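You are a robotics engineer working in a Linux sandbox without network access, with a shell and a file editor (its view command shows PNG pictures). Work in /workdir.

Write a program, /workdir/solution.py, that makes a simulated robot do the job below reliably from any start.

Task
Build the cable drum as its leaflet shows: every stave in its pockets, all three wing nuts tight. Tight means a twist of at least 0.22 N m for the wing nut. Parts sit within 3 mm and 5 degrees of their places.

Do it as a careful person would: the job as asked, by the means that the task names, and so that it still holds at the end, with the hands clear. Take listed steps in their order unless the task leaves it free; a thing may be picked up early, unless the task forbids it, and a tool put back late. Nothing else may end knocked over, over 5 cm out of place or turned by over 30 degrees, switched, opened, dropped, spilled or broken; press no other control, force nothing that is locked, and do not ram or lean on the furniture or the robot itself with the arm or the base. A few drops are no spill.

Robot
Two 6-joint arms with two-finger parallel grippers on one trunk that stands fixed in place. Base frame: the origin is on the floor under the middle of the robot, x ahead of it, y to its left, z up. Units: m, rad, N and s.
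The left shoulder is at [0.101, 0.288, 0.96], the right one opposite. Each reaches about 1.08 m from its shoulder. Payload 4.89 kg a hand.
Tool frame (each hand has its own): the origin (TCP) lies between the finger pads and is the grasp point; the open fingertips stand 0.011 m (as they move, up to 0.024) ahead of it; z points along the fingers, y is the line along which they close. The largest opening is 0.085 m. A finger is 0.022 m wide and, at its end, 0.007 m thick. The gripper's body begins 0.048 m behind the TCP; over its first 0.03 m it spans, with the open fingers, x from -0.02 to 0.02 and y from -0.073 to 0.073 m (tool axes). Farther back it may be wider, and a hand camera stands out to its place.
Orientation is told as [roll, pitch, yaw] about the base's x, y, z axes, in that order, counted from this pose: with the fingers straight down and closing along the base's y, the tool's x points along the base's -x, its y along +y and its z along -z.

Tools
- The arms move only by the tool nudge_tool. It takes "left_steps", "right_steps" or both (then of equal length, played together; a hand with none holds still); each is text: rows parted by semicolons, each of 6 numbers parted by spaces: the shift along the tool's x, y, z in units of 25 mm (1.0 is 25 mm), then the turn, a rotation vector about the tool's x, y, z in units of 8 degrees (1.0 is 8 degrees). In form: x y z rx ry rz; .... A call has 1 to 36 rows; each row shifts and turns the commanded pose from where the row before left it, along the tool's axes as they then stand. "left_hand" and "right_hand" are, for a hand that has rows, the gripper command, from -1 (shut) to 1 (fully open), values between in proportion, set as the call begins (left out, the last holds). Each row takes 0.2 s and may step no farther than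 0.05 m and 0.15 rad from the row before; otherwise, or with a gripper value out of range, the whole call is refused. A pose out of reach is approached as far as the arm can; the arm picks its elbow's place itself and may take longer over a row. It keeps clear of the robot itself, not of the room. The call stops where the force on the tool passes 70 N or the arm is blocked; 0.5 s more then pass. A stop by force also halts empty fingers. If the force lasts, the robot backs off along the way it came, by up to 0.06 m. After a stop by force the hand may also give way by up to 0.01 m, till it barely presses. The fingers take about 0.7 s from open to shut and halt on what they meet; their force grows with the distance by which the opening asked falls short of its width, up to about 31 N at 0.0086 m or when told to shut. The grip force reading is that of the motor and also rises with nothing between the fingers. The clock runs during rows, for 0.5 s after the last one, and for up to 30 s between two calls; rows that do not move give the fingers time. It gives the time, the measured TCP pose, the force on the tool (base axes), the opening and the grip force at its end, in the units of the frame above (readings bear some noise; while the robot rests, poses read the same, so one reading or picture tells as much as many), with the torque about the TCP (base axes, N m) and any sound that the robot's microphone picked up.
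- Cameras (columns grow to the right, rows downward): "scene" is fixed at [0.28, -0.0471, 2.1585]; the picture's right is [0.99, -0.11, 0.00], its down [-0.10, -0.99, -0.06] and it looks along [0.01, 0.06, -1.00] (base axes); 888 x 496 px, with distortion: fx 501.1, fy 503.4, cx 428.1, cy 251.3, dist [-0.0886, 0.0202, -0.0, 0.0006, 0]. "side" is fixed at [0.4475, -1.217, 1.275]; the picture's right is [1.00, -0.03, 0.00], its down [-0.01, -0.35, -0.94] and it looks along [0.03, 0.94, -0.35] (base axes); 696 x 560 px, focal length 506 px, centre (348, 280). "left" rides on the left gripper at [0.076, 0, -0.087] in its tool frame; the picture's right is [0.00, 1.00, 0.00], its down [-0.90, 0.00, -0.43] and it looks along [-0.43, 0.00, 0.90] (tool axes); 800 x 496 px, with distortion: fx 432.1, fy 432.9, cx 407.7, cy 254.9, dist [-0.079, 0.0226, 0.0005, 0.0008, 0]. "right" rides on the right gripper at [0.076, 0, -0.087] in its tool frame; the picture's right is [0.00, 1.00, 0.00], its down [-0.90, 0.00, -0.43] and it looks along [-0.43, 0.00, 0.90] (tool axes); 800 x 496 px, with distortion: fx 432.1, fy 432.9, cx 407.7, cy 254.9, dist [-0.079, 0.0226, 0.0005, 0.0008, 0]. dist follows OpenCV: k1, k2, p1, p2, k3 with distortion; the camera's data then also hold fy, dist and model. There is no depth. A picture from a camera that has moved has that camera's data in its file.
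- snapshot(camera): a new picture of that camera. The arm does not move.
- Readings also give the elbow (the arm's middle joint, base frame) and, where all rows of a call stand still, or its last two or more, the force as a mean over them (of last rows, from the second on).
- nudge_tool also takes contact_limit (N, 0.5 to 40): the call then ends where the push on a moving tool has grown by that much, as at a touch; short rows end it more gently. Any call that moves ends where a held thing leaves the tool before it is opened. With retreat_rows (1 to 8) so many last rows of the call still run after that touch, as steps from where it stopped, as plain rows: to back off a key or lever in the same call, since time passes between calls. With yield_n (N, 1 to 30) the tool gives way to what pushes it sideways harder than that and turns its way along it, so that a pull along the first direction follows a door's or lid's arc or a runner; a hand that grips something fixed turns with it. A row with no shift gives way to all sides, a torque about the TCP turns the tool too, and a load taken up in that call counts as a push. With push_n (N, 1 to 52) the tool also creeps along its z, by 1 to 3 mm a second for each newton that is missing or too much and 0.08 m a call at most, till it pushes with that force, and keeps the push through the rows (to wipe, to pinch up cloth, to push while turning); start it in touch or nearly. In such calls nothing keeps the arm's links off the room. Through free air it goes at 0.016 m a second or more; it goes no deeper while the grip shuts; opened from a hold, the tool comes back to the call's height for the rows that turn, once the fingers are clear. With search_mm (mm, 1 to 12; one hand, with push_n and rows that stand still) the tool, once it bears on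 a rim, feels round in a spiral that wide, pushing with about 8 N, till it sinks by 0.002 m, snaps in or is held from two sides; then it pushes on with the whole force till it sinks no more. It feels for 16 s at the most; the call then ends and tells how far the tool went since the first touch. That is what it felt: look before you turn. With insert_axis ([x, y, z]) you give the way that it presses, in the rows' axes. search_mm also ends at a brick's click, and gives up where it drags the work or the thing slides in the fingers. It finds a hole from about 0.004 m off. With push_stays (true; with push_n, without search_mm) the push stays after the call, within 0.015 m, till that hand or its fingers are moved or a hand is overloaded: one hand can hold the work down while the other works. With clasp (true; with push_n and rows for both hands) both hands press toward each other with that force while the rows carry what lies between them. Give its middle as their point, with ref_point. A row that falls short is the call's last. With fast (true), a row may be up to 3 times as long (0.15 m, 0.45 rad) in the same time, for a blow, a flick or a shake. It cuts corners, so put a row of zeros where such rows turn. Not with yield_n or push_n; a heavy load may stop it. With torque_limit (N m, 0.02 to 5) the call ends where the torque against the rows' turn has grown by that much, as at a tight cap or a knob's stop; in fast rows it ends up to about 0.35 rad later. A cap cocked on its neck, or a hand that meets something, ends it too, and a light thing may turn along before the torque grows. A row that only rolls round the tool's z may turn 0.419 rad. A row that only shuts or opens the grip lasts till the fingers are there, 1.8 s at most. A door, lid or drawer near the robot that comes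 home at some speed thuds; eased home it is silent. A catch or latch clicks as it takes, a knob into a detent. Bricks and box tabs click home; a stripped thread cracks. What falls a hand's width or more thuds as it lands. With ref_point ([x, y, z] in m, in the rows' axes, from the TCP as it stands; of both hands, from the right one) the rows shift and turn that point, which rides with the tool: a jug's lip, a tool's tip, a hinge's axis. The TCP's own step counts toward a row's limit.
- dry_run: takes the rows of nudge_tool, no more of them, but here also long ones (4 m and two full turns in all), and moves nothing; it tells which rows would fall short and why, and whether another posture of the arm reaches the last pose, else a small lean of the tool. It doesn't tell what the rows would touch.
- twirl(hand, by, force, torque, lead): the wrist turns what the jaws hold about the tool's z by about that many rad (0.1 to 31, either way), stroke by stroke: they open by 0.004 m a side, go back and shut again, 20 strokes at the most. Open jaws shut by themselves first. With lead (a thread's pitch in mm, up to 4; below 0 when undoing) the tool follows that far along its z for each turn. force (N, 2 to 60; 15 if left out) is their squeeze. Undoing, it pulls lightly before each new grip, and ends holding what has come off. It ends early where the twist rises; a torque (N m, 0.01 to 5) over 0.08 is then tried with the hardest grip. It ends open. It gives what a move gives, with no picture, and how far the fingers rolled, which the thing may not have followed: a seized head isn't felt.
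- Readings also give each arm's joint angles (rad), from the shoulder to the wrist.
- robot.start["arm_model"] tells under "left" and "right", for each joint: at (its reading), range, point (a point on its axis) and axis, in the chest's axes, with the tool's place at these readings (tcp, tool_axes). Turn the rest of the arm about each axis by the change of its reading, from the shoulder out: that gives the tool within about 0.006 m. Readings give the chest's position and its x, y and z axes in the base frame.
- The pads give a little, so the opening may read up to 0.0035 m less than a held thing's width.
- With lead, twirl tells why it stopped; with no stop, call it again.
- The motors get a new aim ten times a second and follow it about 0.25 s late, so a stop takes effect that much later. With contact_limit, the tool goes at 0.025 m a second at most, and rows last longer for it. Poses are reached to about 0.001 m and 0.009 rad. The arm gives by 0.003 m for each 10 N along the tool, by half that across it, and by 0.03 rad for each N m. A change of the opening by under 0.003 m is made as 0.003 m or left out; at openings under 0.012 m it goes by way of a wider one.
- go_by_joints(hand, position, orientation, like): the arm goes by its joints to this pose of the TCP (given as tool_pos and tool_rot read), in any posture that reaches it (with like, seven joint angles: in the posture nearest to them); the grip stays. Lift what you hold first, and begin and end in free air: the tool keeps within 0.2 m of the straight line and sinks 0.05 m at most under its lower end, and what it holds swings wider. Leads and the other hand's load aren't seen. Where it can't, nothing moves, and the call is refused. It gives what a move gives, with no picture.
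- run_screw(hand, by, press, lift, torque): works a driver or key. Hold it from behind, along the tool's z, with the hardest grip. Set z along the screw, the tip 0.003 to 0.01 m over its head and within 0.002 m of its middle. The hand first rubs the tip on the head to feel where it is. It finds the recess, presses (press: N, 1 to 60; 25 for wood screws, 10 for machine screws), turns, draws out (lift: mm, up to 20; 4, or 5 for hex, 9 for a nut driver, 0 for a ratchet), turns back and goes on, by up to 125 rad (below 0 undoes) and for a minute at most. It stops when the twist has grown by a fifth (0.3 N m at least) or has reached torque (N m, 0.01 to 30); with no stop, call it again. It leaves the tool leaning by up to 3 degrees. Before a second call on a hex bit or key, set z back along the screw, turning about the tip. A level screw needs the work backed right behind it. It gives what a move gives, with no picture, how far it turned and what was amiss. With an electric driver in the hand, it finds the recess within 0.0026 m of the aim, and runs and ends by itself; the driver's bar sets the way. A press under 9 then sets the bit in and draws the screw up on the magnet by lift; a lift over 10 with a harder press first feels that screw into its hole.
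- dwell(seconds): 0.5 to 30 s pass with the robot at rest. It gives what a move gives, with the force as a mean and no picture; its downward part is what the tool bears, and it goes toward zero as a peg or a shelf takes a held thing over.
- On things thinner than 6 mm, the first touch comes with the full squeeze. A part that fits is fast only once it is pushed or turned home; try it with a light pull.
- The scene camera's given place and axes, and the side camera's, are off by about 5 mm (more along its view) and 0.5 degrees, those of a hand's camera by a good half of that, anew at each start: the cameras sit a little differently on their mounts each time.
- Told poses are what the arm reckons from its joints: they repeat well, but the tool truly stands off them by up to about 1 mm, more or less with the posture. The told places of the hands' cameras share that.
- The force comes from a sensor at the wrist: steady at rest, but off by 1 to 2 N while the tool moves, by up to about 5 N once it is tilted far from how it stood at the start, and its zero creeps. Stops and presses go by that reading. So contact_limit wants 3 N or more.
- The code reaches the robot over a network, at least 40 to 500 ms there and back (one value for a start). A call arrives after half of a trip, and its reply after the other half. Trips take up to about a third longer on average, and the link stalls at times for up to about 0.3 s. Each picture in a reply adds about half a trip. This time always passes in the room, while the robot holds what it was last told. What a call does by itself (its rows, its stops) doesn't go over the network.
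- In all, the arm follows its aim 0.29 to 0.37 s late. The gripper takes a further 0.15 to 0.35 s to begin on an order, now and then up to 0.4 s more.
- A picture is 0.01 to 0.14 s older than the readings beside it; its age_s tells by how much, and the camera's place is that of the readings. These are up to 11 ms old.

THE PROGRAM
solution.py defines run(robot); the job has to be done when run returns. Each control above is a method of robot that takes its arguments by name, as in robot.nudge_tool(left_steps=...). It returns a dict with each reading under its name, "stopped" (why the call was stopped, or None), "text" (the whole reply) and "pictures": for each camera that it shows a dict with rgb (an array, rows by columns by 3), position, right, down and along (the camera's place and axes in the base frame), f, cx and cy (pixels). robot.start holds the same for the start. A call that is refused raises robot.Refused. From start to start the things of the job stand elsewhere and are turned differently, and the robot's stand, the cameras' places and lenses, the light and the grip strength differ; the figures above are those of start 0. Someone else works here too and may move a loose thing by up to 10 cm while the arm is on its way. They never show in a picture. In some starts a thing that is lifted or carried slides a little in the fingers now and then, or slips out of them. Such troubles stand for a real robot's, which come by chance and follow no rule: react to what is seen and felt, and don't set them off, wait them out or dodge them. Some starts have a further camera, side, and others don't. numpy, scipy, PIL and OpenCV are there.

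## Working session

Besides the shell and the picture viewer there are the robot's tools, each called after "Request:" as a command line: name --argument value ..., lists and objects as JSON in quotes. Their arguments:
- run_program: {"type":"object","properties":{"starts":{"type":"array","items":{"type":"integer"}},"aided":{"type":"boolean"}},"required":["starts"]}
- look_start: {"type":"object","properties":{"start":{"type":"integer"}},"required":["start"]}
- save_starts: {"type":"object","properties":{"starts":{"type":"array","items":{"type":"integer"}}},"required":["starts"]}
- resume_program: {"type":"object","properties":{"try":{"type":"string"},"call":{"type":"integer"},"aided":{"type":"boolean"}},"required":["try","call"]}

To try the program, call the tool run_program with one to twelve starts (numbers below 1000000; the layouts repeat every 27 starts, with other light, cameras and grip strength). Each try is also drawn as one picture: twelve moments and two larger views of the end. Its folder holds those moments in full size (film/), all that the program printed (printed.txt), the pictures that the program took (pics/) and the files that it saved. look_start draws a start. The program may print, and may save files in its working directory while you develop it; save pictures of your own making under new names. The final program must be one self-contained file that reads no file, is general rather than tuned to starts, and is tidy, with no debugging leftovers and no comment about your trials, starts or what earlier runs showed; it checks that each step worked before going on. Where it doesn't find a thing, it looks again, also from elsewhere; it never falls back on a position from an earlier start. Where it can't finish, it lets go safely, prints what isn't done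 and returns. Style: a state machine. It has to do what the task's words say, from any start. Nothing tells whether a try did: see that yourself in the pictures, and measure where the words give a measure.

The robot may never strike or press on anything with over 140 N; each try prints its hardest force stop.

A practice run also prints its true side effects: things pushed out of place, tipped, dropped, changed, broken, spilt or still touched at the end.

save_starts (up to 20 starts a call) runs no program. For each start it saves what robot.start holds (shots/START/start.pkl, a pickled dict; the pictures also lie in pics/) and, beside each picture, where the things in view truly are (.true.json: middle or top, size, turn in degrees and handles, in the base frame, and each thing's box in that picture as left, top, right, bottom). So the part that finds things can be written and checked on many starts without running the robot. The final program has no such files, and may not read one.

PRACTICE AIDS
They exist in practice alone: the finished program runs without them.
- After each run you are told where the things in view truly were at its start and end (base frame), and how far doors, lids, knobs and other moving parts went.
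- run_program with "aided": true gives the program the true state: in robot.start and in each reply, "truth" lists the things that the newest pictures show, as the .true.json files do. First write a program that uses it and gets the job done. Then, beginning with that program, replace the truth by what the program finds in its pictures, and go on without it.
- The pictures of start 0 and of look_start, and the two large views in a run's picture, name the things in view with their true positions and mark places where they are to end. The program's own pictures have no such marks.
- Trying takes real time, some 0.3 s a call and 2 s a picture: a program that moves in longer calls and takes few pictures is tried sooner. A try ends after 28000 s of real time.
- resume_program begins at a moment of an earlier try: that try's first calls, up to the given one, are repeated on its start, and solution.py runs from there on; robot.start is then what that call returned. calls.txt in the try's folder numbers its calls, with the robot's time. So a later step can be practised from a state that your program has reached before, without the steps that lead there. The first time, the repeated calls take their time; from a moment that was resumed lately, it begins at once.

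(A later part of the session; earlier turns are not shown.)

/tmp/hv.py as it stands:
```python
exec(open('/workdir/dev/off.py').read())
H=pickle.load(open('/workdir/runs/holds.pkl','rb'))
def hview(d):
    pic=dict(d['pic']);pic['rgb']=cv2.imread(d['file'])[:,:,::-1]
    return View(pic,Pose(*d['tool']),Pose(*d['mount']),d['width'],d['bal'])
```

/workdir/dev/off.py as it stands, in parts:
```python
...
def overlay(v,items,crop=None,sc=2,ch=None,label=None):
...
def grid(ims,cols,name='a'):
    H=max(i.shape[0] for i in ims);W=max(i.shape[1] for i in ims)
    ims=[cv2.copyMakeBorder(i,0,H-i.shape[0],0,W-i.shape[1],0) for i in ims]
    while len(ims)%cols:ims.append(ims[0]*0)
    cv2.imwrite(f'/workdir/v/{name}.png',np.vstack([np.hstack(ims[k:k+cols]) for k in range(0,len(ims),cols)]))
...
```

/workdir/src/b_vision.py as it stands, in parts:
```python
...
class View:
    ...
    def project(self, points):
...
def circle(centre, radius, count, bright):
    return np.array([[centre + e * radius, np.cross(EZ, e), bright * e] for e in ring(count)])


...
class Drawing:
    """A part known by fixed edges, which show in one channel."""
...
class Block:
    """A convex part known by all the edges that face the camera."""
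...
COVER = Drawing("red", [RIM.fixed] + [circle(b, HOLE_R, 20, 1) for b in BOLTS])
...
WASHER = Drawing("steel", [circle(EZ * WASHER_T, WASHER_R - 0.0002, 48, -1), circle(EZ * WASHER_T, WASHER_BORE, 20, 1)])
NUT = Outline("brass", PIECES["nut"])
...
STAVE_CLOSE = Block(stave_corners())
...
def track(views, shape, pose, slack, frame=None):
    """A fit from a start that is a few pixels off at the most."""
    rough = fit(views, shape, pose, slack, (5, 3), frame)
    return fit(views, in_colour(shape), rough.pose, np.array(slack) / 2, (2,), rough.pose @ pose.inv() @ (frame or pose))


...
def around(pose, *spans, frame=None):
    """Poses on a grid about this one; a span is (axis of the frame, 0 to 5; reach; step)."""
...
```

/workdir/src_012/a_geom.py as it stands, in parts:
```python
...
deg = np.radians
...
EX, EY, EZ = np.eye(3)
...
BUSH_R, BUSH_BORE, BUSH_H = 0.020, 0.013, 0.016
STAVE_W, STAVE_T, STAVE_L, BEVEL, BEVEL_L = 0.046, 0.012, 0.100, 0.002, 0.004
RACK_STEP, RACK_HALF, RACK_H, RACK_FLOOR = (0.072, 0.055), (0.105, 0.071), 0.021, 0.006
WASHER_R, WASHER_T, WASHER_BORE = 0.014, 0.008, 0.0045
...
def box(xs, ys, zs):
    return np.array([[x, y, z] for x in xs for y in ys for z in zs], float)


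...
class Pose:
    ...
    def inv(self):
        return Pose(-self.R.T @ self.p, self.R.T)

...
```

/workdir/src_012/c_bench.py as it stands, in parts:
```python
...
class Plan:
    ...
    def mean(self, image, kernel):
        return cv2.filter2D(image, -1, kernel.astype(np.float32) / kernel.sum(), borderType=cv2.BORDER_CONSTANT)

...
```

```bash
cd /workdir; cat > /tmp/t3.py <<'E'
exec(open('/tmp/hv.py').read())
IN={"stave": (STAVE_CLOSE, (0.0015, 0.0003, 0.002, 0.005, 0.02, 0.005), [(0, 0.006, 0.002), (2, 0.012, 0.0015), (4, deg(12), deg(3))]),
    "cover": (COVER, (0.001, 0.0005, 0.001, 0.005, 0.01, 0.03), [(0, 0.006, 0.002), (2, 0.008, 0.002), (4, deg(12), deg(2)), (5, deg(16), deg(2))]),
    "washer": (WASHER, (0.001, 0.0005, 0.0005, 0.005, 0.02, 0), [(0, 0.006, 0.002), (2, 0.006, 0.002), (4, deg(15), deg(5))]),
    "nut": (NUT, (0.001, 0.0005, 0.0005, 0.01, 0.03, 0.03), [(0, 0.006, 0.002), (2, 0.006, 0.002), (3, deg(12), deg(4)), (4, deg(20), deg(5)), (5, deg(12), deg(4))])}
def chk(v,kind,held):
    shape,slack,slides=IN[kind]
    pads=v.tool@Pose(EZ*0.015);car=v.tool@held
    f0=track([v],shape,car,slack,pads)
    fs=[track([v],shape,g,slack,pads) for span in slides for g in around(car,span,frame=pads)]
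    f=max(fs,key=lambda f:f.count)
    return f0,f
kinds=sys.argv[1:]
for i,d in enumerate(H):
    if d['kind'] not in kinds: continue
    v=hview(d);held=Pose(*d['held']);t=time.time()
    f0,f=chk(v,d['kind'],held)
    def rel(f):
        h=v.tool.inv()@f.pose
        return '%s %s s%.2f n%d'%(((h.p-held.p)*1000).round(1),np.degrees(Rotation.from_matrix(h.R@held.R.T).as_rotvec()).round(1),f.support,f.count)
    s=d['slide']
    odd=s is not None and (np.abs(s[0]).max()>2.3 or abs(s[1])>3 or 2<s[2]<80) or f.count>f0.count*1.08 or f0.support<0.6
    if odd or d['kind']!='stave': print(i,d['run'][4:],d['call'],'true',None if s is None else (s[0].round(1),round(float(s[1]),1),s[2]),'|',rel(f0),'|',rel(f) if f.count>f0.count*1.05 else '=','%.1fs'%(time.time()-t))
E
python3 /tmp/t3.py stave
```

```text
0 start1 127 true (array([ 1.1,  0.1, 10.1]), -0.4, 0) | [1.  0.1 0.1] [ 0.3  1.  -0.1] s0.49 n39 | [1.4 0.  9.3] [ 0.2  0.7 -0. ] s0.82 n74 0.4s
15 start6 161 true (array([-0.1, -0. , -0.4]), -0.2, 0) | [ 0.3 -0.1 -0.5] [0.1 0.5 0. ] s0.76 n58 | [ 0.4 -0.1 -0.5] [0.1 0.4 0. ] s0.83 n63 0.4s
16 start6 173 true (array([ 0.1, -0.5,  0.6]), -0.3, 0) | [ 0.8  0.1 -0.5] [ 0.1  0.6 -0. ] s0.69 n54 | [ 0.9  0.1 -0.6] [0.1 0.4 0. ] s0.86 n67 0.4s
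17 start6 186 true (array([ 0.4,  0.2, -0.1]), -0.2, 1) | [ 1.4 -0.2 -0.4] [0.1 0.7 0. ] s0.79 n59 | [ 1.7 -0.2 -0.7] [ 0.1  0.4 -0. ] s0.87 n65 0.4s
28 start9 145 true (array([ 0.6, -1.1,  0.1]), 0.0, 0) | [ 1.   0.1 -0.5] [-0.4  0.4  0.2] s0.72 n56 | [ 0.7  0.1 -0.2] [-0.3  0.7  0.2] s0.84 n66 0.4s
36 start3 126 true (array([-2.6,  0.6, -0. ]), -0.4, 0) | [ 0.1  0.1 -0.4] [-0.1  0.4  0. ] s0.84 n63 | = 0.4s
48 start4 54 true (array([-0.3,  0.4,  4.3]), 0.1, 0) | [0.3 0.  0.1] [0.1 1.7 0. ] s0.76 n61 | [-0.1 -0.   4.9] [0.1 0.3 0.1] s0.84 n72 0.4s
49 start4 112 true (array([-0.5, -0.8,  4.5]), -0.2, 1) | [-0.1 -0.1  1. ] [ 0.3  1.7 -0. ] s0.74 n60 | [ 0.  -0.1  4.3] [0.3 0.2 0. ] s0.91 n78 0.4s
51 start4 159 true (array([-0.2,  0.7,  7.1]), 0.6, 0) | [1.1 0.  0.4] [ 0.1  1.3 -0.1] s0.65 n52 | [ 0.2 -0.   6.6] [ 0.   0.1 -0.1] s0.86 n73 0.4s
52 start4 221 true (array([-1.6,  0.6,  6.4]), 0.5, 2) | [-0.1  0.   0.8] [-0.1  0.3  0. ] s0.70 n55 | [-0.5  0.1  5.6] [-0.2 -1.1  0. ] s0.81 n69 0.4s
53 start4 226 true (array([-2. , -0.1,  5.3]), 0.5, 3) | [-0.9 -0.3  0.3] [ 0.4 -1.1 -0.1] s0.73 n59 | [-1.3 -0.3  5.4] [ 0.4 -2.5 -0.2] s0.89 n76 0.4s
54 start4 231 true (array([-1.7, -0.5,  5.4]), 0.5, 2) | [-1.3 -0.3  1.7] [ 0.3 -0.7 -0.1] s0.84 n66 | [-1.1 -0.3  5.2] [ 0.4 -2.4 -0.1] s0.90 n77 0.4s
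55 start4 236 true (array([-2.2, -0.1,  5.9]), 0.5, 2) | [-0.9 -0.2  1. ] [ 0.3 -0.6 -0.1] s0.80 n63 | [-1.3 -0.2  5.5] [ 0.3 -2.  -0.1] s0.84 n71 0.4s
61 start4 324 true (array([ 0.5, -0.4,  2.7]), 0.2, 0) | [ 0.4 -0.1  2.2] [ 0.1  0.5 -0.1] s0.88 n74 | = 0.4s
71 start5 166 true (array([-0.3, -0.2,  5.1]), 0.0, 0) | [ 0.9 -0.   0.2] [ 0.1  2.  -0. ] s0.77 n60 | [ 1.  -0.   4.3] [ 0.1  0.3 -0.1] s0.82 n72 0.4s
72 start5 171 true (array([0.3, 0. , 5.1]), 0.3, 1) | [-0.1 -0.2 -0.8] [0.3 0.6 0. ] s0.65 n51 | [ 1.2 -0.1  4.2] [ 0.3  0.5 -0.1] s0.82 n72 0.4s
73 start5 176 true (array([-0.4, -0.4,  5.6]), 0.3, 1) | [-0.  -0.1 -0.1] [ 0.3  1.  -0. ] s0.67 n52 | [ 1.3 -0.1  4.2] [ 0.3  0.5 -0.1] s0.82 n72 0.4s
75 start5 217 true (array([ 0.5,  0.3, -0.1]), 0.2, 0) | [ 0.4 -0.  -0.2] [ 0.2  0.5 -0. ] s0.78 n62 | [ 0.6 -0.  -0.5] [ 0.2  0.4 -0. ] s0.85 n68 0.4s
85 start7 129 true (array([ 0.3, -0.2,  0.3]), -0.5, 0) | [ 0.2  0.1 -0.4] [-0.2  0.4  0.1] s0.76 n62 | [ 0.1  0.1 -0.3] [-0.2  0.6  0.1] s0.84 n69 0.4s
132 start11 37 true (array([0.3, 0.2, 0.2]), 0.4, 0) | [ 0.1 -0.1 -0.7] [0.1 0.2 0. ] s0.75 n58 | [-0.1 -0.1 -0.5] [0.1 0.4 0. ] s0.87 n67 0.4s
157 start12 65 true (array([0.3, 0.4, 4.9]), 0.0, 0) | [ 1.  -0.1 -1.1] [-0.   1.5  0. ] s0.67 n51 | [ 0.6 -0.1  3.9] [-0.1  0.1  0. ] s0.85 n71 0.4s
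158 start12 112 true (array([-0.2,  0.9,  4. ]), -0.0, 1) | [ 0.8 -0.1 -1.1] [0.1 1.4 0.1] s0.67 n51 | [ 0.3 -0.1  3.8] [0.  0.1 0.1] s0.90 n74 0.4s
163 start12 194 true (array([-0.1, -0.1,  3.6]), -0.8, 0) | [ 2.3  0.  -2.6] [ 0.  -0.6  0.1] s0.64 n51 | [0.4 0.  2.6] [0.  0.2 0.3] s0.87 n73 0.4s
164 start12 241 true (array([ 0.5, -0.1,  2.4]), -0.7, 0) | [1.  0.1 1. ] [-0.1  1.1  0.2] s0.71 n57 | [1.5 0.1 2.1] [-0.   2.1  0.2] s0.85 n69 0.4s
166 start12 283 true (array([0.4, 0.1, 0. ]), 0.4, 0) | [ 0.5  0.1 -0.5] [0.1 0.3 0. ] s0.73 n55 | [ 0.4  0.1 -0.4] [ 0.1  0.4 -0. ] s0.85 n64 0.4s
167 start12 295 true (array([-0.1, -0.8,  4.3]), 0.3, 0) | [ 0.9  0.  -0.4] [0.2 2.1 0. ] s0.73 n55 | [0.7 0.  3.8] [0.2 0.7 0. ] s0.88 n72 0.4s
168 start12 347 true (array([-0.3, -0.5,  8.5]), -0.1, 1) | [1.  0.  1.1] [0.2 0.2 0. ] s0.59 n47 | [0.7 0.  8.3] [0.2 0.3 0. ] s0.86 n75 0.4s
169 start12 352 true (array([0.8, 0. , 9.2]), -0.0, 1) | [2.2 0.2 1.5] [-0.   1.8  0. ] s0.64 n50 | [1.1 0.3 8.3] [-0.1  0.9  0.1] s0.85 n75 0.4s
170 start12 357 true (array([-1.1, -0.2,  6.9]), -0.0, 3) | [0.4 0.4 1.6] [-0.4 -0.4  0.1] s0.64 n54 | [-0.3  0.4  7. ] [-0.4 -1.6  0.1] s0.85 n74 0.4s
```

```bash
cd /workdir; cat > /tmp/t4.py <<'E'
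exec(open('/tmp/hv.py').read())
D=[d for d in H if d['kind']=='stave' and d['slide'] is not None and np.abs(d['slide'][0]).max()<1.0][::4]
V=[hview(d) for d in D]
slack=(0.0015, 0.0003, 0.002, 0.005, 0.02, 0.005)
for bx,by,bl in [(2,2,4),(1.5,1.5,4),(1.5,1.5,3),(2,2,3),(2,1.5,4),(1.5,1.5,5),(2,2,5),(1,1,3),(1,1,4),(1.5,1.5,2)]:
    w,t,h=STAVE_W/2,STAVE_T/2,STAVE_L/2
    S=Block(np.r_[box((-w,w),(-t,t),(bl/1e3-h,h-bl/1e3)),box((bx/1e3-w,w-bx/1e3),(by/1e3-t,t-by/1e3),(-h,h))])
    R=[]
    for d,v in zip(D,V):
        held=Pose(*d['held']);pads=v.tool@Pose(EZ*0.015);car=v.tool@held
        f=max((track([v],S,g,slack,pads) for g in around(car,(2,0.0015,0.0015),frame=pads)),key=lambda f:f.count)
        hh=v.tool.inv()@f.pose
        R.append([*((hh.p-held.p)*1000),*np.degrees(Rotation.from_matrix(hh.R@held.R.T).as_rotvec()),f.support,f.count])
    print(bx,by,bl,np.mean(R,0).round(2),np.std(R,0).round(2)[:6])
E
python3 /tmp/t4.py; python3 /tmp/t3.py cover washer nut
```

```text
2 2 4 [ 0.54 -0.02 -0.44  0.05  0.46 -0.02  0.85 66.91] [0.32 0.09 0.28 0.11 0.16 0.09]
1.5 1.5 4 [ 0.12 -0.04  0.51  0.02  0.72  0.01  0.82 61.91] [0.32 0.16 0.27 0.19 0.13 0.12]
1.5 1.5 3 [ 0.27 -0.03  0.19  0.02  0.24  0.01  0.72 53.52] [0.34 0.15 0.29 0.17 0.17 0.14]
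2 2 3 [ 0.65 -0.02 -0.7   0.05  0.03 -0.02  0.94 73.74] [0.31 0.09 0.25 0.1  0.12 0.1 ]
2 1.5 4 [ 0.47 -0.03 -0.31  0.03  0.5   0.    0.72 54.13] [0.34 0.16 0.29 0.19 0.16 0.14]
1.5 1.5 5 [ 0.2  -0.04  0.55  0.03  0.99  0.01  0.72 55.09] [0.34 0.16 0.37 0.19 0.2  0.12]
2 2 5 [ 0.55 -0.02 -0.3   0.05  0.85 -0.02  0.84 66.7 ] [0.47 0.09 0.52 0.11 0.37 0.09]
1 1 3 [ 0.02 -0.04  0.88  0.03  0.33 -0.    0.68 47.26] [0.36 0.17 0.34 0.13 0.23 0.13]
1 1 4 [ 0.11 -0.04  0.32  0.03  0.71  0.01  0.7  53.  ] [0.7  0.18 1.54 0.16 0.24 0.14]
1.5 1.5 2 [ 0.23 -0.03  0.09  0.03 -0.08  0.01  0.72 52.74] [0.49 0.16 0.53 0.17 0.41 0.14]
19 start6 212 true (array([-0.3,  0.1, -0.7]), 0.0, 0) | [-0.2 -0.   0.2] [-0.1 -0.  -0. ] s1.00 n79 | = 0.3s
29 start3 26 true (array([0.7, 1.2, 1.6]), 1.6, 0) | [0.2 0.1 0.3] [ 0.   0.9 -0.5] s0.59 n48 | [ 0.9 -0.1 -0.3] [ 0.1  4.5 -0.9] s0.74 n61 0.5s
30 start3 39 true (array([-1. ,  0.7,  0.1]), 0.3, 0) | [-0.6 -0.1 -0.3] [-0.  -1.6 -0. ] s0.57 n31 | = 0.1s
40 start3 179 true (array([-0.4, -0. , -0.2]), 0.4, 0) | [-0.5  0.  -0.1] [-0.   0.1 -0.1] s0.99 n73 | = 0.3s
41 start3 230 true (array([-0.5,  0.4,  0. ]), 0.5, 0) | [-0.3 -0.   0.1] [-0.   0.3  0. ] s0.78 n42 | [-0.1  0.  -0.3] [-0.  0.  0.] s0.89 n48 0.1s
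42 start3 242 true (array([ 0.9, -1.5,  0.3]), 0.0, 0) | [-0.2  0.2  0.1] [ 0.  0. -0.] s0.64 n35 | [-0.9  0.1  0.5] [ 0.  -2.6 -0. ] s0.93 n51 0.1s
43 start3 255 true (array([-0.2,  0. ,  0.1]), 3.6, 0) | [-0.   0.1 -0. ] [ 0.  -0.2 -0. ] s0.74 n39 | [ 1.1  0.  -1.5] [ 0.   0.9 -0. ] s0.90 n47 0.1s
44 start3 267 true (array([ 2.2,  1.5, -0. ]), -0.4, 0) | [-0.8  0.1  0. ] [0.  0.5 0. ] s0.61 n33 | [-1.1  0.1  0.6] [-0.  1. -0.] s0.67 n37 0.1s
45 start3 281 true (array([-1.7, -1.7, -0.1]), -0.0, 1) | [-0.5 -0.   0.3] [ 0.3 -0.6 -0.5] s0.99 n70 | = 0.5s
46 start3 336 true None | [-0.5 -1.2 -0.1] [ 0.3 -0.6 -1. ] s0.91 n49 | = 0.5s
47 start4 29 true (array([-0. ,  0.1, -0. ]), -0.5, 0) | [-0.4 -0.1 -0.2] [-0.  -1.3 -0. ] s0.63 n34 | [-1.6 -0.1  1.4] [-0.  -2.1 -0. ] s0.69 n37 0.1s
64 start5 28 true (array([ 0.8, -0.4,  0.7]), -1.9, 91) | [ 0.1 -0.2  0.1] [-0.1  0.6  1.6] s0.85 n57 | = 0.5s
78 start5 263 true (array([-0. ,  0.5, -1. ]), -0.2, 0) | [-0.2  0.   0.2] [-0.1 -0.1 -0. ] s1.00 n84 | = 0.3s
79 start7 26 true None | [0.4 0.1 0.3] [-0.   2.2  0.1] s0.49 n41 | [ 2.3  0.2 -1.3] [-0.  13.4  0.3] s0.65 n56 0.5s
80 start7 38 true (array([-0.2, -0.6, -0. ]), 0.8, 0) | [0.4 0.  0.1] [0.  2.5 0. ] s0.76 n64 | = 0.5s
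91 start8 26 true (array([-0.3, -0.4,  0.3]), 0.8, 0) | [-0.3  0.  -0. ] [ 0.2  0.1 -0.8] s0.99 n68 | = 0.5s
92 start8 60 true None | [-0.5 -0.3  0.2] [ 0.3 -0.6 -0.3] s0.99 n69 | = 0.5s
93 start8 73 true (array([-0. , -0.1,  0.3]), 0.2, 0) | [-0.2 -0.1 -0.1] [-0.  -1.1 -0. ] s0.69 n37 | = 0.1s
103 start8 225 true (array([-0.4, -0.1, -0.4]), 0.4, 0) | [-0.3  0.  -0.2] [-0.1  0.1 -0. ] s0.99 n69 | = 0.3s
104 start8 240 true (array([-0. , -0. ,  0.3]), -0.3, 0) | [-0.  -0.1  0.2] [-0.   0.4  0. ] s0.54 n30 | [-0.7 -0.1  0.5] [-0.  -2.5  0. ] s0.88 n49 0.1s
105 start8 271 true (array([-0.2,  0.4, -0.2]), -9.6, 1) | [-0.2 -0.  -0. ] [ 0.  -0.2 -0. ] s0.68 n34 | [ 1.1 -0.1 -1.6] [ 0.   0.8 -0. ] s0.80 n40 0.1s
106 start8 286 true (array([0.8, 0.6, 0.1]), 0.0, 1) | [ 0.1 -0.   0.2] [-0.   0.2 -0. ] s0.74 n42 | [ 0.6 -0.1 -0.5] [-0.  -0.4  0. ] s0.84 n46 0.1s
107 start8 300 true (array([-0.1, -0.2, -0.3]), 3.2, 1) | [-0.9 -0.1 -0.1] [-0.   0.3 -0. ] s0.58 n29 | = 0.1s
108 start8 304 true (array([ 0. ,  0.3, -0.4]), 3.6, 1) | [-0.4  0.  -0.1] [ 0.  -0.6  0. ] s0.82 n41 | = 0.1s
109 start8 332 true (array([-0.5,  0.2, -0.2]), -0.3, 0) | [-0.6 -0.1 -0.1] [-0.  -0.3 -0. ] s0.61 n33 | = 0.1s
110 start8 345 true None | [-0.4 -0.3  0.1] [ 0.3 -0.3 -0.5] s0.94 n67 | = 0.5s
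111 start8 399 true (array([-0.2, -0.3, -0.4]), 0.1, 1) | [-0.3 -0.2  0.2] [ 0.3 -0.5 -0.3] s0.99 n70 | = 0.5s
112 start8 411 true (array([-0.3, -0.5, -1.1]), 0.3, 1) | [-0.7 -0.1  0.2] [ 0.1 -2.  -0. ] s1.00 n71 | = 0.5s
113 start8 457 true (array([-1. , -0.4, -0.3]), 0.2, 1) | [-0.6  0.1  0.2] [-0.3 -0.5  0.6] s0.97 n69 | = 0.5s
123 start10 166 true (array([-0.9, -0.5, -0.5]), 0.1, 0) | [-0.1  0.  -0.8] [-0.1  0.1 -0.1] s0.97 n87 | = 0.3s
124 start10 180 true (array([-0.1,  0.5,  0.1]), 0.1, 0) | [ 0.1 -0.1  0. ] [-0.  -0.2  0. ] s0.54 n29 | [-0.6 -0.1  0.5] [-0.  -2.5  0. ] s0.91 n50 0.1s
125 start10 193 true (array([ 0.6, -0.7,  0.8]), -10.9, 1) | [ 0.8 -0.  -0. ] [-0.  -0.5  0. ] s0.67 n35 | [-0.  -0.   0.2] [-0.  -3.8  0. ] s0.92 n48 0.1s
126 start10 207 true (array([-1.1,  0.4, -0.3]), -8.0, 0) | [-1.3  0.  -0.3] [-0.  -0.7  0. ] s0.77 n40 | = 0.1s
127 start10 219 true (array([ 0. , -0.1,  0.4]), -7.8, 0) | [0.4 0.  0.3] [ 0.   0.4 -0. ] s0.78 n42 | = 0.1s
128 start10 231 true (array([-1.7,  0.9,  0.5]), 9.8, 0) | [-0.6 -0.1 -0.2] [-0.  -0.7 -0. ] s0.51 n26 | [-0.3  0.1 -0.5] [ 0. -1.  0.] s0.78 n40 0.1s
129 start10 243 true (array([ 1.1,  0.5, -0.5]), 0.7, 90) | [ 0.3 -0.2 -0.1] [-0.  -0.9 -0. ] s0.91 n72 | = 0.5s
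130 start10 277 true (array([-0.2,  0.4,  0.1]), 1.3, 29) | [ 0.4 -0.2  0.3] [ 0.1  1.7 -0. ] s0.59 n48 | [ 1.  -0.1 -0.1] [0.  6.1 0.4] s0.76 n63 0.5s
131 start10 290 true (array([ 0.7, -0. , -0.9]), 0.1, 2) | [-0.3  0.2 -0.1] [-0.5 -0.3  1.1] s0.96 n70 | = 0.5s
141 start11 196 true (array([-0.7, -0.7,  0.1]), 7.5, 1) | [-0.1 -0.   0.2] [-0.  -0.5  0.3] s0.40 n28 | [-0.6 -0.   0.1] [ 0.  -0.2 -7.1] s0.98 n79 0.3s
142 start11 252 true (array([-0.1,  0.5, -0.8]), 6.7, 0) | [-0.5  0.1 -0.2] [-0.2 -0.2 -1.8] s0.38 n28 | [-0.6  0.  -0.2] [-0.2 -0.3 -7.1] s1.00 n80 0.3s
143 start11 282 true (array([-0.2, -0.1, -0.7]), 1.0, 0) | [0.1 0.  0.3] [-0.1  0.1 -0.6] s1.00 n79 | = 0.3s
144 start11 298 true (array([0.4, 0.2, 0.2]), -8.5, 0) | [-0.2 -0.1  0. ] [-0.   0.2  0. ] s0.52 n28 | [-0.9 -0.1  0.5] [-0.  -2.5  0. ] s0.78 n42 0.1s
145 start11 313 true (array([ 1. ,  0.7, -0.2]), -0.3, 0) | [-0.2 -0.   0. ] [-0. -0.  0.] s0.57 n31 | [-1.  -0.   0.5] [-0.  -2.4  0. ] s0.93 n50 0.1s
146 start11 338 true (array([-0.6,  0.4, -0.6]), 0.5, 0) | [-0.4 -0.   0. ] [0.  0.5 0. ] s0.63 n34 | = 0.1s
147 start11 350 true None | [1.1 0.  0.4] [-0.   3.1  0.1] s0.55 n46 | [ 3.2  0.  -1.5] [-0.  14.8 -0. ] s0.72 n62 0.5s
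148 start11 363 true None | [-0.2 -0.2  0.1] [ 0.3 -0.3 -0.4] s0.97 n72 | [ 0.5 -0.2 -1.2] [ 0.3 -1.1 -0.4] s0.99 n76 0.5s
149 start11 413 true (array([-1.6,  0.2,  0.9]), -0.4, 0) | [0.2 0.  0.1] [-0.   2.7  0.1] s0.60 n50 | [-0.9 -0.   1.5] [0.  1.2 0.2] s0.65 n55 0.5s
150 start11 426 true (array([ 0.3,  1.2, -2.1]), -0.0, 8) | [-1.1  0.6 -0.1] [-0.6 -1.4  3.6] s0.48 n36 | [-0.7  2.1 -0.6] [-8.1  0.4  0.1] s0.99 n76 0.5s
151 start11 438 true (array([-0.3,  0.1, -2.2]), -0.1, 8) | [-1.1  0.9 -0.2] [-0.7 -1.   4.2] s0.48 n36 | [-0.9  2.1 -0.6] [-8.2 -0.1  0.1] s1.00 n77 0.5s
152 start11 469 true (array([ 0.5,  1. , -1.1]), 0.1, 1) | [-0.3  0.2  0.1] [-0.3 -0.3  0.4] s1.00 n75 | = 0.5s
153 start11 523 true (array([ 0.3, -0.6,  0.3]), -1.3, 0) | [-0.3  0.  -0.1] [-0.1  0.2  0.6] s1.00 n73 | = 0.5s
154 start11 535 true (array([-0.6,  0.1, -0.7]), -0.6, 0) | [-0.5 -0.1  0.1] [ 0.2 -0.4 -0.3] s1.00 n75 | = 0.5s
155 start12 25 true (array([ 0.4,  1. , -0.5]), 0.5, 0) | [0.3 0.  0.2] [-0.   3.2 -0.2] s0.62 n50 | [ 2.1  0.  -1.5] [ 0.  13.4 -0.4] s0.73 n60 0.5s
```

```bash
cd /workdir; cat > /tmp/t4.py <<'E'
exec(open('/tmp/hv.py').read())
def test(D,V,S,slack,tag):
    R=[]
    for d,v in zip(D,V):
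        held=Pose(*d['held']);pads=v.tool@Pose(EZ*0.015);car=v.tool@held
        f=max((track([v],S,g,slack,pads) for g in around(car,(2,0.001,0.001),frame=pads)),key=lambda f:f.count)
        hh=v.tool.inv()@f.pose
        R.append([*((hh.p-held.p)*1000),*np.degrees(Rotation.from_matrix(hh.R@held.R.T).as_rotvec()),f.support,f.count])
    print(tag,np.mean(R,0).round(2),np.std(R,0).round(2)[:6])
D=[d for d in H if d['kind']=='stave' and d['slide'] is not None and np.abs(d['slide'][0]).max()<1.0][::4]
V=[hview(d) for d in D]
for bx,by,bl in [(2,2,3),(1.8,1.8,3),(1.8,1.8,2.7),(1.6,1.9,3),(1.9,1.9,2.8)]:
    w,t,h=STAVE_W/2,STAVE_T/2,STAVE_L/2
    S=Block(np.r_[box((-w,w),(-t,t),(bl/1e3-h,h-bl/1e3)),box((bx/1e3-w,w-bx/1e3),(by/1e3-t,t-by/1e3),(-h,h))])
    test(D,V,S,(0.0015, 0.0003, 0.002, 0.005, 0.02, 0.005),(bx,by,bl))
D=[d for d in H if d['kind']=='washer']
V=[hview(d) for d in D]
for ro,rb in [(13.8,4.5),(13.8,5),(13.8,5.5),(13.8,6),(14,5),(14,5.5),(14,6),(13.6,5.5)]:
    S=Drawing("steel", [circle(EZ * WASHER_T, ro/1e3, 48, -1), circle(EZ * WASHER_T, rb/1e3, 20, 1)])
    test(D,V,S,(0.001, 0.0005, 0.0005, 0.005, 0.02, 0),(ro,rb))
ims=[]
for d,v in list(zip(D,V))[2:20:3]:
    c=v.project(v.tool(Pose(*d['held']).p));ims.append(overlay(v,[(WASHER,v.tool@Pose(*d['held']))],(c[0]-80,c[1]-70,c[0]+80,c[1]+60),3))
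grid(ims,3)
E
python3 /tmp/t4.py
```

```text
(2, 2, 3) [ 0.65 -0.02 -0.71  0.05  0.03 -0.02  0.94 73.7 ] [0.31 0.09 0.26 0.1  0.12 0.1 ]
(1.8, 1.8, 3) [ 0.44 -0.02 -0.26  0.05  0.15 -0.01  0.89 68.13] [0.31 0.1  0.25 0.11 0.13 0.07]
(1.8, 1.8, 2.7) [ 0.46 -0.02 -0.33  0.05  0.02 -0.01  0.83 63.65] [0.33 0.1  0.25 0.11 0.14 0.08]
(1.6, 1.9, 3) [ 0.36 -0.01 -0.01  0.05  0.2  -0.02  0.86 66.61] [0.32 0.09 0.26 0.1  0.16 0.09]
(1.9, 1.9, 2.8) [ 0.55 -0.02 -0.51  0.05  0.01 -0.02  0.92 71.04] [0.31 0.09 0.25 0.11 0.13 0.09]
(13.8, 4.5) [-0.13 -0.02 -0.21 -0.01 -0.11 -0.    0.7  37.  ] [0.91 0.06 0.62 0.01 0.86 0.  ]
(13.8, 5) [-0.16 -0.01 -0.29 -0.01 -0.05 -0.    0.59 31.38] [0.81 0.14 0.68 0.01 0.72 0.  ]
(13.8, 5.5) [-0.6   0.01  0.11 -0.   -0.12 -0.    0.73 39.24] [0.82 0.08 0.78 0.02 0.66 0.  ]
(13.8, 6) [-0.46  0.01  0.05 -0.01 -0.16 -0.    0.6  32.1 ] [0.81 0.08 0.74 0.02 0.82 0.  ]
(14, 5) [-0.24 -0.01 -0.03 -0.01  0.75  0.    0.62 32.52] [0.72 0.14 0.76 0.01 0.72 0.  ]
(14, 5.5) [-0.43 -0.    0.12 -0.    0.72 -0.    0.71 37.52] [0.77 0.08 0.72 0.01 0.69 0.  ]
(14, 6) [-0.49 -0.01  0.26 -0.01  0.65  0.    0.62 32.76] [0.77 0.08 0.68 0.01 0.85 0.  ]
(13.6, 5.5) [-0.46  0.01 -0.26 -0.   -0.71 -0.    0.74 39.9 ] [0.78 0.04 0.69 0.02 0.66 0.  ]
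```

View /workdir/v/a.png

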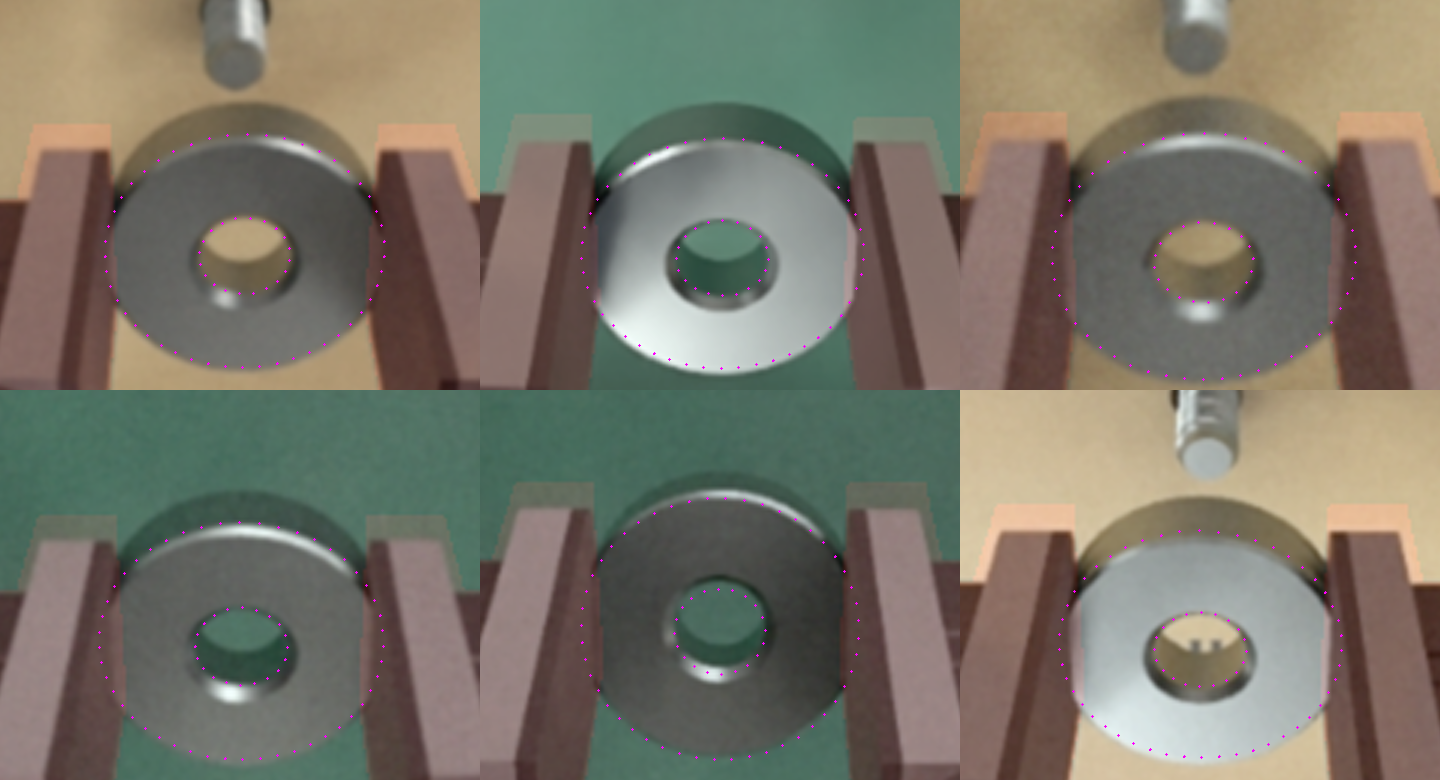

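```bash
cd /workdir; cat > /tmp/t4.py <<'E'
exec(open('/tmp/hv.py').read())
def test(D,V,S,slack,tag):
    R=[]
    for d,v in zip(D,V):
        held=Pose(*d['held']);pads=v.tool@Pose(EZ*0.015);car=v.tool@held
        f=max((track([v],S,g,slack,pads) for g in around(car,(2,0.001,0.001),frame=pads)),key=lambda f:f.count)
        hh=v.tool.inv()@f.pose
        R.append([*((hh.p-held.p)*1000),*np.degrees(Rotation.from_matrix(hh.R@held.R.T).as_rotvec()),f.support,f.count])
    print(tag,np.mean(R,0).round(2),np.std(R,0).round(2)[:7])
D=[d for d in H if d['kind']=='washer']
V=[hview(d) for d in D]
for ro,zo,rb,zb in [(14,7,4.5,7),(13.8,7,4.5,7),(13.8,7.2,4.7,7.2),(13.6,7.4,4.5,7),(13.5,7.5,5,7.5),(13,8,5.5,8),(14,7,5.5,8),(13.8,7.2,5.4,8),(13.8,7.2,0,0)]:
    S=Drawing("steel", [circle(EZ * zo/1e3, ro/1e3, 48, -1)]+[circle(EZ * zb/1e3, rb/1e3, 20, 1)]*(rb>0))
    test(D,V,S,(0.001, 0.0005, 0.0005, 0.005, 0.02, 0),(ro,zo,rb,zb))
E
python3 /tmp/t4.py
```

```text
(14, 7, 4.5, 7) [-0.74 -0.02 -0.25 -0.    0.2  -0.    0.73 38.62] [0.79 0.08 0.62 0.01 0.78 0.   0.11]
(13.8, 7, 4.5, 7) [-0.65 -0.02 -0.47 -0.01 -0.61 -0.    0.66 35.52] [0.9  0.07 0.57 0.01 0.8  0.   0.09]
(13.8, 7.2, 4.7, 7.2) [-0.62 -0.02 -0.33 -0.   -0.54 -0.    0.64 34.1 ] [0.86 0.11 0.55 0.01 0.79 0.   0.06]
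(13.6, 7.4, 4.5, 7) [-0.62 -0.02 -0.43 -0.   -1.36 -0.    0.69 37.67] [0.95 0.06 0.68 0.02 0.83 0.   0.07]
(13.5, 7.5, 5, 7.5) [-0.33  0.01 -0.69 -0.01 -1.34 -0.    0.57 30.86] [0.67 0.13 0.81 0.01 0.61 0.   0.13]
(13, 8, 5.5, 8) [ 0.08  0.   -1.23 -0.   -1.72  0.    0.6  33.95] [0.36 0.06 0.63 0.01 0.65 0.   0.18]
(14, 7, 5.5, 8) [-0.77 -0.   -0.24 -0.01  0.14  0.    0.77 40.76] [0.79 0.05 0.63 0.01 0.79 0.   0.1 ]
(13.8, 7.2, 5.4, 8) [-0.53  0.   -0.55 -0.01 -0.46  0.    0.75 40.1 ] [0.79 0.05 0.68 0.02 0.73 0.   0.11]
(13.8, 7.2, 0, 0) [-0.83  0.01 -0.24 -0.01 -0.57 -0.    0.82 27.57] [0.9  0.08 0.76 0.02 0.73 0.   0.14]
```

```bash
cd /workdir; sed -i 's/STAVE_W, STAVE_T, STAVE_L, BEVEL, BEVEL_L = 0.046, 0.012, 0.100, 0.002, 0.004/STAVE_W, STAVE_T, STAVE_L, BEVEL, BEVEL_L = 0.046, 0.012, 0.100, 0.0019, 0.003/' src/a_geom.py
cat > /tmp/t3.py <<'E'
exec(open('/tmp/hv.py').read())
IN={"stave": (STAVE_CLOSE, (0.0015, 0.0003, 0.0015, 0.005, 0.02, 0.005), [(0, 0.006, 0.002), (2, 0.015, 0.0015), (4, deg(12), deg(3))]),
    "cover": (COVER, (0.001, 0.0005, 0.001, 0.005, 0.01, 0.03), [(0, 0.006, 0.002), (2, 0.008, 0.002), (4, deg(12), deg(2)), (5, deg(16), deg(2))]),
    "washer": (WASHER, (0.001, 0.0003, 0.0003, 0, 0.005, 0), [(0, 0.006, 0.002),(2,0.006,0.003)]),
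    "nut": (NUT, (0.001, 0.0005, 0.0005, 0.01, 0.03, 0.03), [(0, 0.006, 0.002), (2, 0.006, 0.002), (3, deg(12), deg(4)), (4, deg(20), deg(5)), (5, deg(12), deg(4))])}
def chk(v,kind,held):
    shape,slack,slides=IN[kind]
    pads=v.tool@Pose(EZ*0.015);car=v.tool@held
    f0=track([v],shape,car,slack,pads)
    fs=[track([v],shape,g,slack,pads) for span in slides for g in around(car,span,frame=pads)]
    f=max(fs,key=lambda f:f.count*f.support)
    return f0,f
kinds=sys.argv[1:]
for i,d in enumerate(H):
    if d['kind'] not in kinds: continue
    v=hview(d);held=Pose(*d['held']);t=time.time()
    f0,f=chk(v,d['kind'],held)
    def rel(f):
        h=v.tool.inv()@f.pose
        return '%s %s s%.2f n%d'%(((h.p-held.p)*1000).round(1),np.degrees(Rotation.from_matrix(h.R@held.R.T).as_rotvec()).round(1),f.support,f.count)
    s=d['slide']
    acc=f.support>max(0.8,f0.support+0.06)
    odd=s is not None and (np.abs(s[0]).max()>2.3 ) or acc or f0.support<0.5
    if odd: print(i,d['kind'],d['run'][4:],d['call'],'true',None if s is None else (s[0].round(1),round(float(s[1]),1),s[2]),'|',rel(f0),'|',rel(f),acc)
E
python3 /tmp/t3.py stave washer nut cover
```

```text
0 stave start1 127 true (array([ 1.1,  0.1, 10.1]), -0.4, 0) | [ 0.8  0.1 -0.3] [ 0.4  0.7 -0.1] s0.47 n37 | [1.4 0.  9.2] [ 0.2  0.2 -0. ] s0.94 n83 True
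6 stave start2 122 true (array([ 0.6,  0.3, -0.3]), 0.1, 0) | [ 0.6  0.1 -0.4] [-0.1  0.1  0. ] s0.83 n65 | [ 0.6  0.1 -0.4] [-0.1  0.1  0. ] s0.91 n72 True
30 washer start3 39 true (array([-1. ,  0.7,  0.1]), 0.3, 0) | [-0.4 -0.1 -0.1] [ 0.  -0.1 -0. ] s0.44 n24 | [-0.5 -0.1 -0.1] [ 0.  -0.2  0. ] s0.49 n27 False
36 stave start3 126 true (array([-2.6,  0.6, -0. ]), -0.4, 0) | [ 0.2  0.1 -0.5] [-0.1  0.   0.1] s0.95 n72 | [ 0.1  0.1 -0.5] [-0.1  0.   0.1] s0.95 n72 False
43 washer start3 255 true (array([-0.2,  0. ,  0.1]), 3.6, 0) | [ 0.   0.1 -0. ] [ 0. -0.  0.] s0.74 n39 | [ 1.8  0.1 -2.7] [ 0.   0.1 -0. ] s0.84 n43 True
48 stave start4 54 true (array([-0.3,  0.4,  4.3]), 0.1, 0) | [ 0.4  0.1 -0.1] [ 0.2  1.1 -0.1] s0.65 n51 | [ 0.  -0.   4.5] [ 0.1 -0.1  0.1] s0.95 n79 True
49 stave start4 112 true (array([-0.5, -0.8,  4.5]), -0.2, 1) | [-0.  -0.1  0.9] [ 0.2  1.2 -0. ] s0.62 n49 | [ 0.1 -0.1  4.2] [ 0.3 -0.3  0. ] s0.99 n84 True
51 stave start4 159 true (array([-0.2,  0.7,  7.1]), 0.6, 0) | [1.2 0.1 0.3] [ 0.2  0.7 -0.1] s0.61 n46 | [ 0.2 -0.   6.5] [ 0.  -0.3 -0. ] s0.90 n78 True
52 stave start4 221 true (array([-1.6,  0.6,  6.4]), 0.5, 2) | [-0.3  0.   1.4] [-0.  -0.1 -0. ] s0.63 n51 | [-0.6  0.1  5.6] [-0.2 -1.4  0. ] s0.93 n80 True
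53 stave start4 226 true (array([-2. , -0.1,  5.3]), 0.5, 3) | [-0.9 -0.3  0.7] [ 0.4 -1.5 -0. ] s0.64 n52 | [-1.5 -0.3  5.5] [ 0.4 -2.7 -0.2] s0.95 n82 True
54 stave start4 231 true (array([-1.7, -0.5,  5.4]), 0.5, 2) | [-1.3 -0.3  1.9] [ 0.3 -1.2 -0.1] s0.70 n57 | [-1.3 -0.3  5.4] [ 0.4 -2.6 -0.1] s0.91 n78 True
55 stave start4 236 true (array([-2.2, -0.1,  5.9]), 0.5, 2) | [-0.9 -0.2  1. ] [ 0.3 -1.1 -0. ] s0.67 n54 | [-1.2 -0.2  5.5] [ 0.3 -2.4 -0.1] s0.93 n79 True
61 stave start4 324 true (array([ 0.5, -0.4,  2.7]), 0.2, 0) | [ 0.4 -0.1  2.2] [ 0.1  0.1 -0.1] s0.98 n83 | [ 0.3 -0.1  2.3] [ 0.1  0.1 -0.1] s0.99 n84 False
71 stave start5 166 true (array([-0.3, -0.2,  5.1]), 0.0, 0) | [ 0.8 -0.   0.6] [ 0.2  1.5 -0. ] s0.70 n54 | [ 0.7 -0.   4.6] [ 0.1  0.2 -0.1] s0.88 n77 True
72 stave start5 171 true (array([0.3, 0. , 5.1]), 0.3, 1) | [ 1.  -0.2  0.5] [ 0.4  1.8 -0. ] s0.69 n53 | [ 0.9 -0.1  4.6] [ 0.3  0.4 -0.1] s0.86 n76 True
73 stave start5 176 true (array([-0.4, -0.4,  5.6]), 0.3, 1) | [ 1.2 -0.2  0.1] [ 0.3  1.7 -0. ] s0.68 n54 | [ 0.9 -0.1  4.6] [ 0.3  0.5 -0.1] s0.86 n76 True
79 nut start7 26 true None | [0.4 0.1 0.3] [-0.   2.2  0.1] s0.49 n41 | [ 2.3  0.2 -1.3] [-0.  13.4  0.3] s0.65 n56 False
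106 washer start8 286 true (array([0.8, 0.6, 0.1]), 0.0, 1) | [0.2 0.  0.1] [0. 0. 0.] s0.74 n42 | [ 0.4 -0.  -0.2] [-0. -0.  0.] s0.82 n46 True
124 washer start10 180 true (array([-0.1,  0.5,  0.1]), 0.1, 0) | [ 0.2 -0.1  0. ] [ 0.  0. -0.] s0.52 n28 | [ 2.1 -0.1 -2.6] [0.  0.2 0. ] s0.81 n43 True
135 stave start11 104 true (array([-0.6,  0.7,  0.5]), -0.5, 0) | [ 0.4 -0.2 -0.4] [-0.   0.1  0. ] s0.90 n69 | [ 0.5 -0.2 -0.4] [-0.   0.1  0. ] s0.96 n74 True
141 cover start11 196 true (array([-0.7, -0.7,  0.1]), 7.5, 1) | [-0.1 -0.   0.2] [-0.  -0.5  0.3] s0.40 n28 | [-0.6 -0.   0.1] [ 0.  -0.2 -7.1] s0.98 n79 True
142 cover start11 252 true (array([-0.1,  0.5, -0.8]), 6.7, 0) | [-0.5  0.1 -0.2] [-0.2 -0.2 -1.8] s0.38 n28 | [-0.6  0.  -0.2] [-0.2 -0.3 -7.1] s1.00 n80 True
150 nut start11 426 true (array([ 0.3,  1.2, -2.1]), -0.0, 8) | [-1.1  0.6 -0.1] [-0.6 -1.4  3.6] s0.48 n36 | [-0.7  2.1 -0.6] [-8.1  0.4  0.1] s0.99 n76 True
151 nut start11 438 true (array([-0.3,  0.1, -2.2]), -0.1, 8) | [-1.1  0.9 -0.2] [-0.7 -1.   4.2] s0.48 n36 | [-0.9  2.1 -0.6] [-8.2 -0.1  0.1] s1.00 n77 True
157 stave start12 65 true (array([0.3, 0.4, 4.9]), 0.0, 0) | [ 0.7 -0.  -0.2] [-0.   1.2  0. ] s0.68 n51 | [ 0.6 -0.1  4. ] [-0.1 -0.2  0. ] s0.99 n79 True
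158 stave start12 112 true (array([-0.2,  0.9,  4. ]), -0.0, 1) | [ 0.7 -0.1 -0.5] [0.1 1.  0. ] s0.66 n50 | [ 0.4 -0.1  3.8] [ 0.1 -0.4  0. ] s0.99 n78 True
163 stave start12 194 true (array([-0.1, -0.1,  3.6]), -0.8, 0) | [ 0.4  0.1 -1.3] [0.  1.2 0.1] s0.72 n54 | [0.5 0.1 2.4] [ 0.  -0.2  0.2] s0.95 n76 True
164 stave start12 241 true (array([ 0.5, -0.1,  2.4]), -0.7, 0) | [1.6 0.1 2. ] [-0.   1.7  0.2] s0.94 n74 | [1.6 0.1 2. ] [-0.   1.7  0.2] s0.94 n74 False
167 stave start12 295 true (array([-0.1, -0.8,  4.3]), 0.3, 0) | [ 1.1  0.1 -0.8] [ 0.3  1.5 -0. ] s0.70 n53 | [0.9 0.1 3.6] [ 0.2  0.2 -0. ] s0.96 n77 True
168 stave start12 347 true (array([-0.3, -0.5,  8.5]), -0.1, 1) | [1.2 0.1 1. ] [ 0.3 -0.1 -0. ] s0.57 n43 | [0.8 0.  8.2] [ 0.2 -0.2  0. ] s0.94 n82 True
169 stave start12 352 true (array([0.8, 0. , 9.2]), -0.0, 1) | [1.4 0.3 0.8] [-0.   0.2 -0. ] s0.57 n43 | [1.1 0.3 8.1] [-0.1  0.4  0.1] s0.94 n83 True
170 stave start12 357 true (array([-1.1, -0.2,  6.9]), -0.0, 3) | [0.6 0.4 1. ] [-0.3 -0.9  0. ] s0.62 n49 | [-0.1  0.4  6.6] [-0.4 -2.1  0.1] s0.94 n83 True
```

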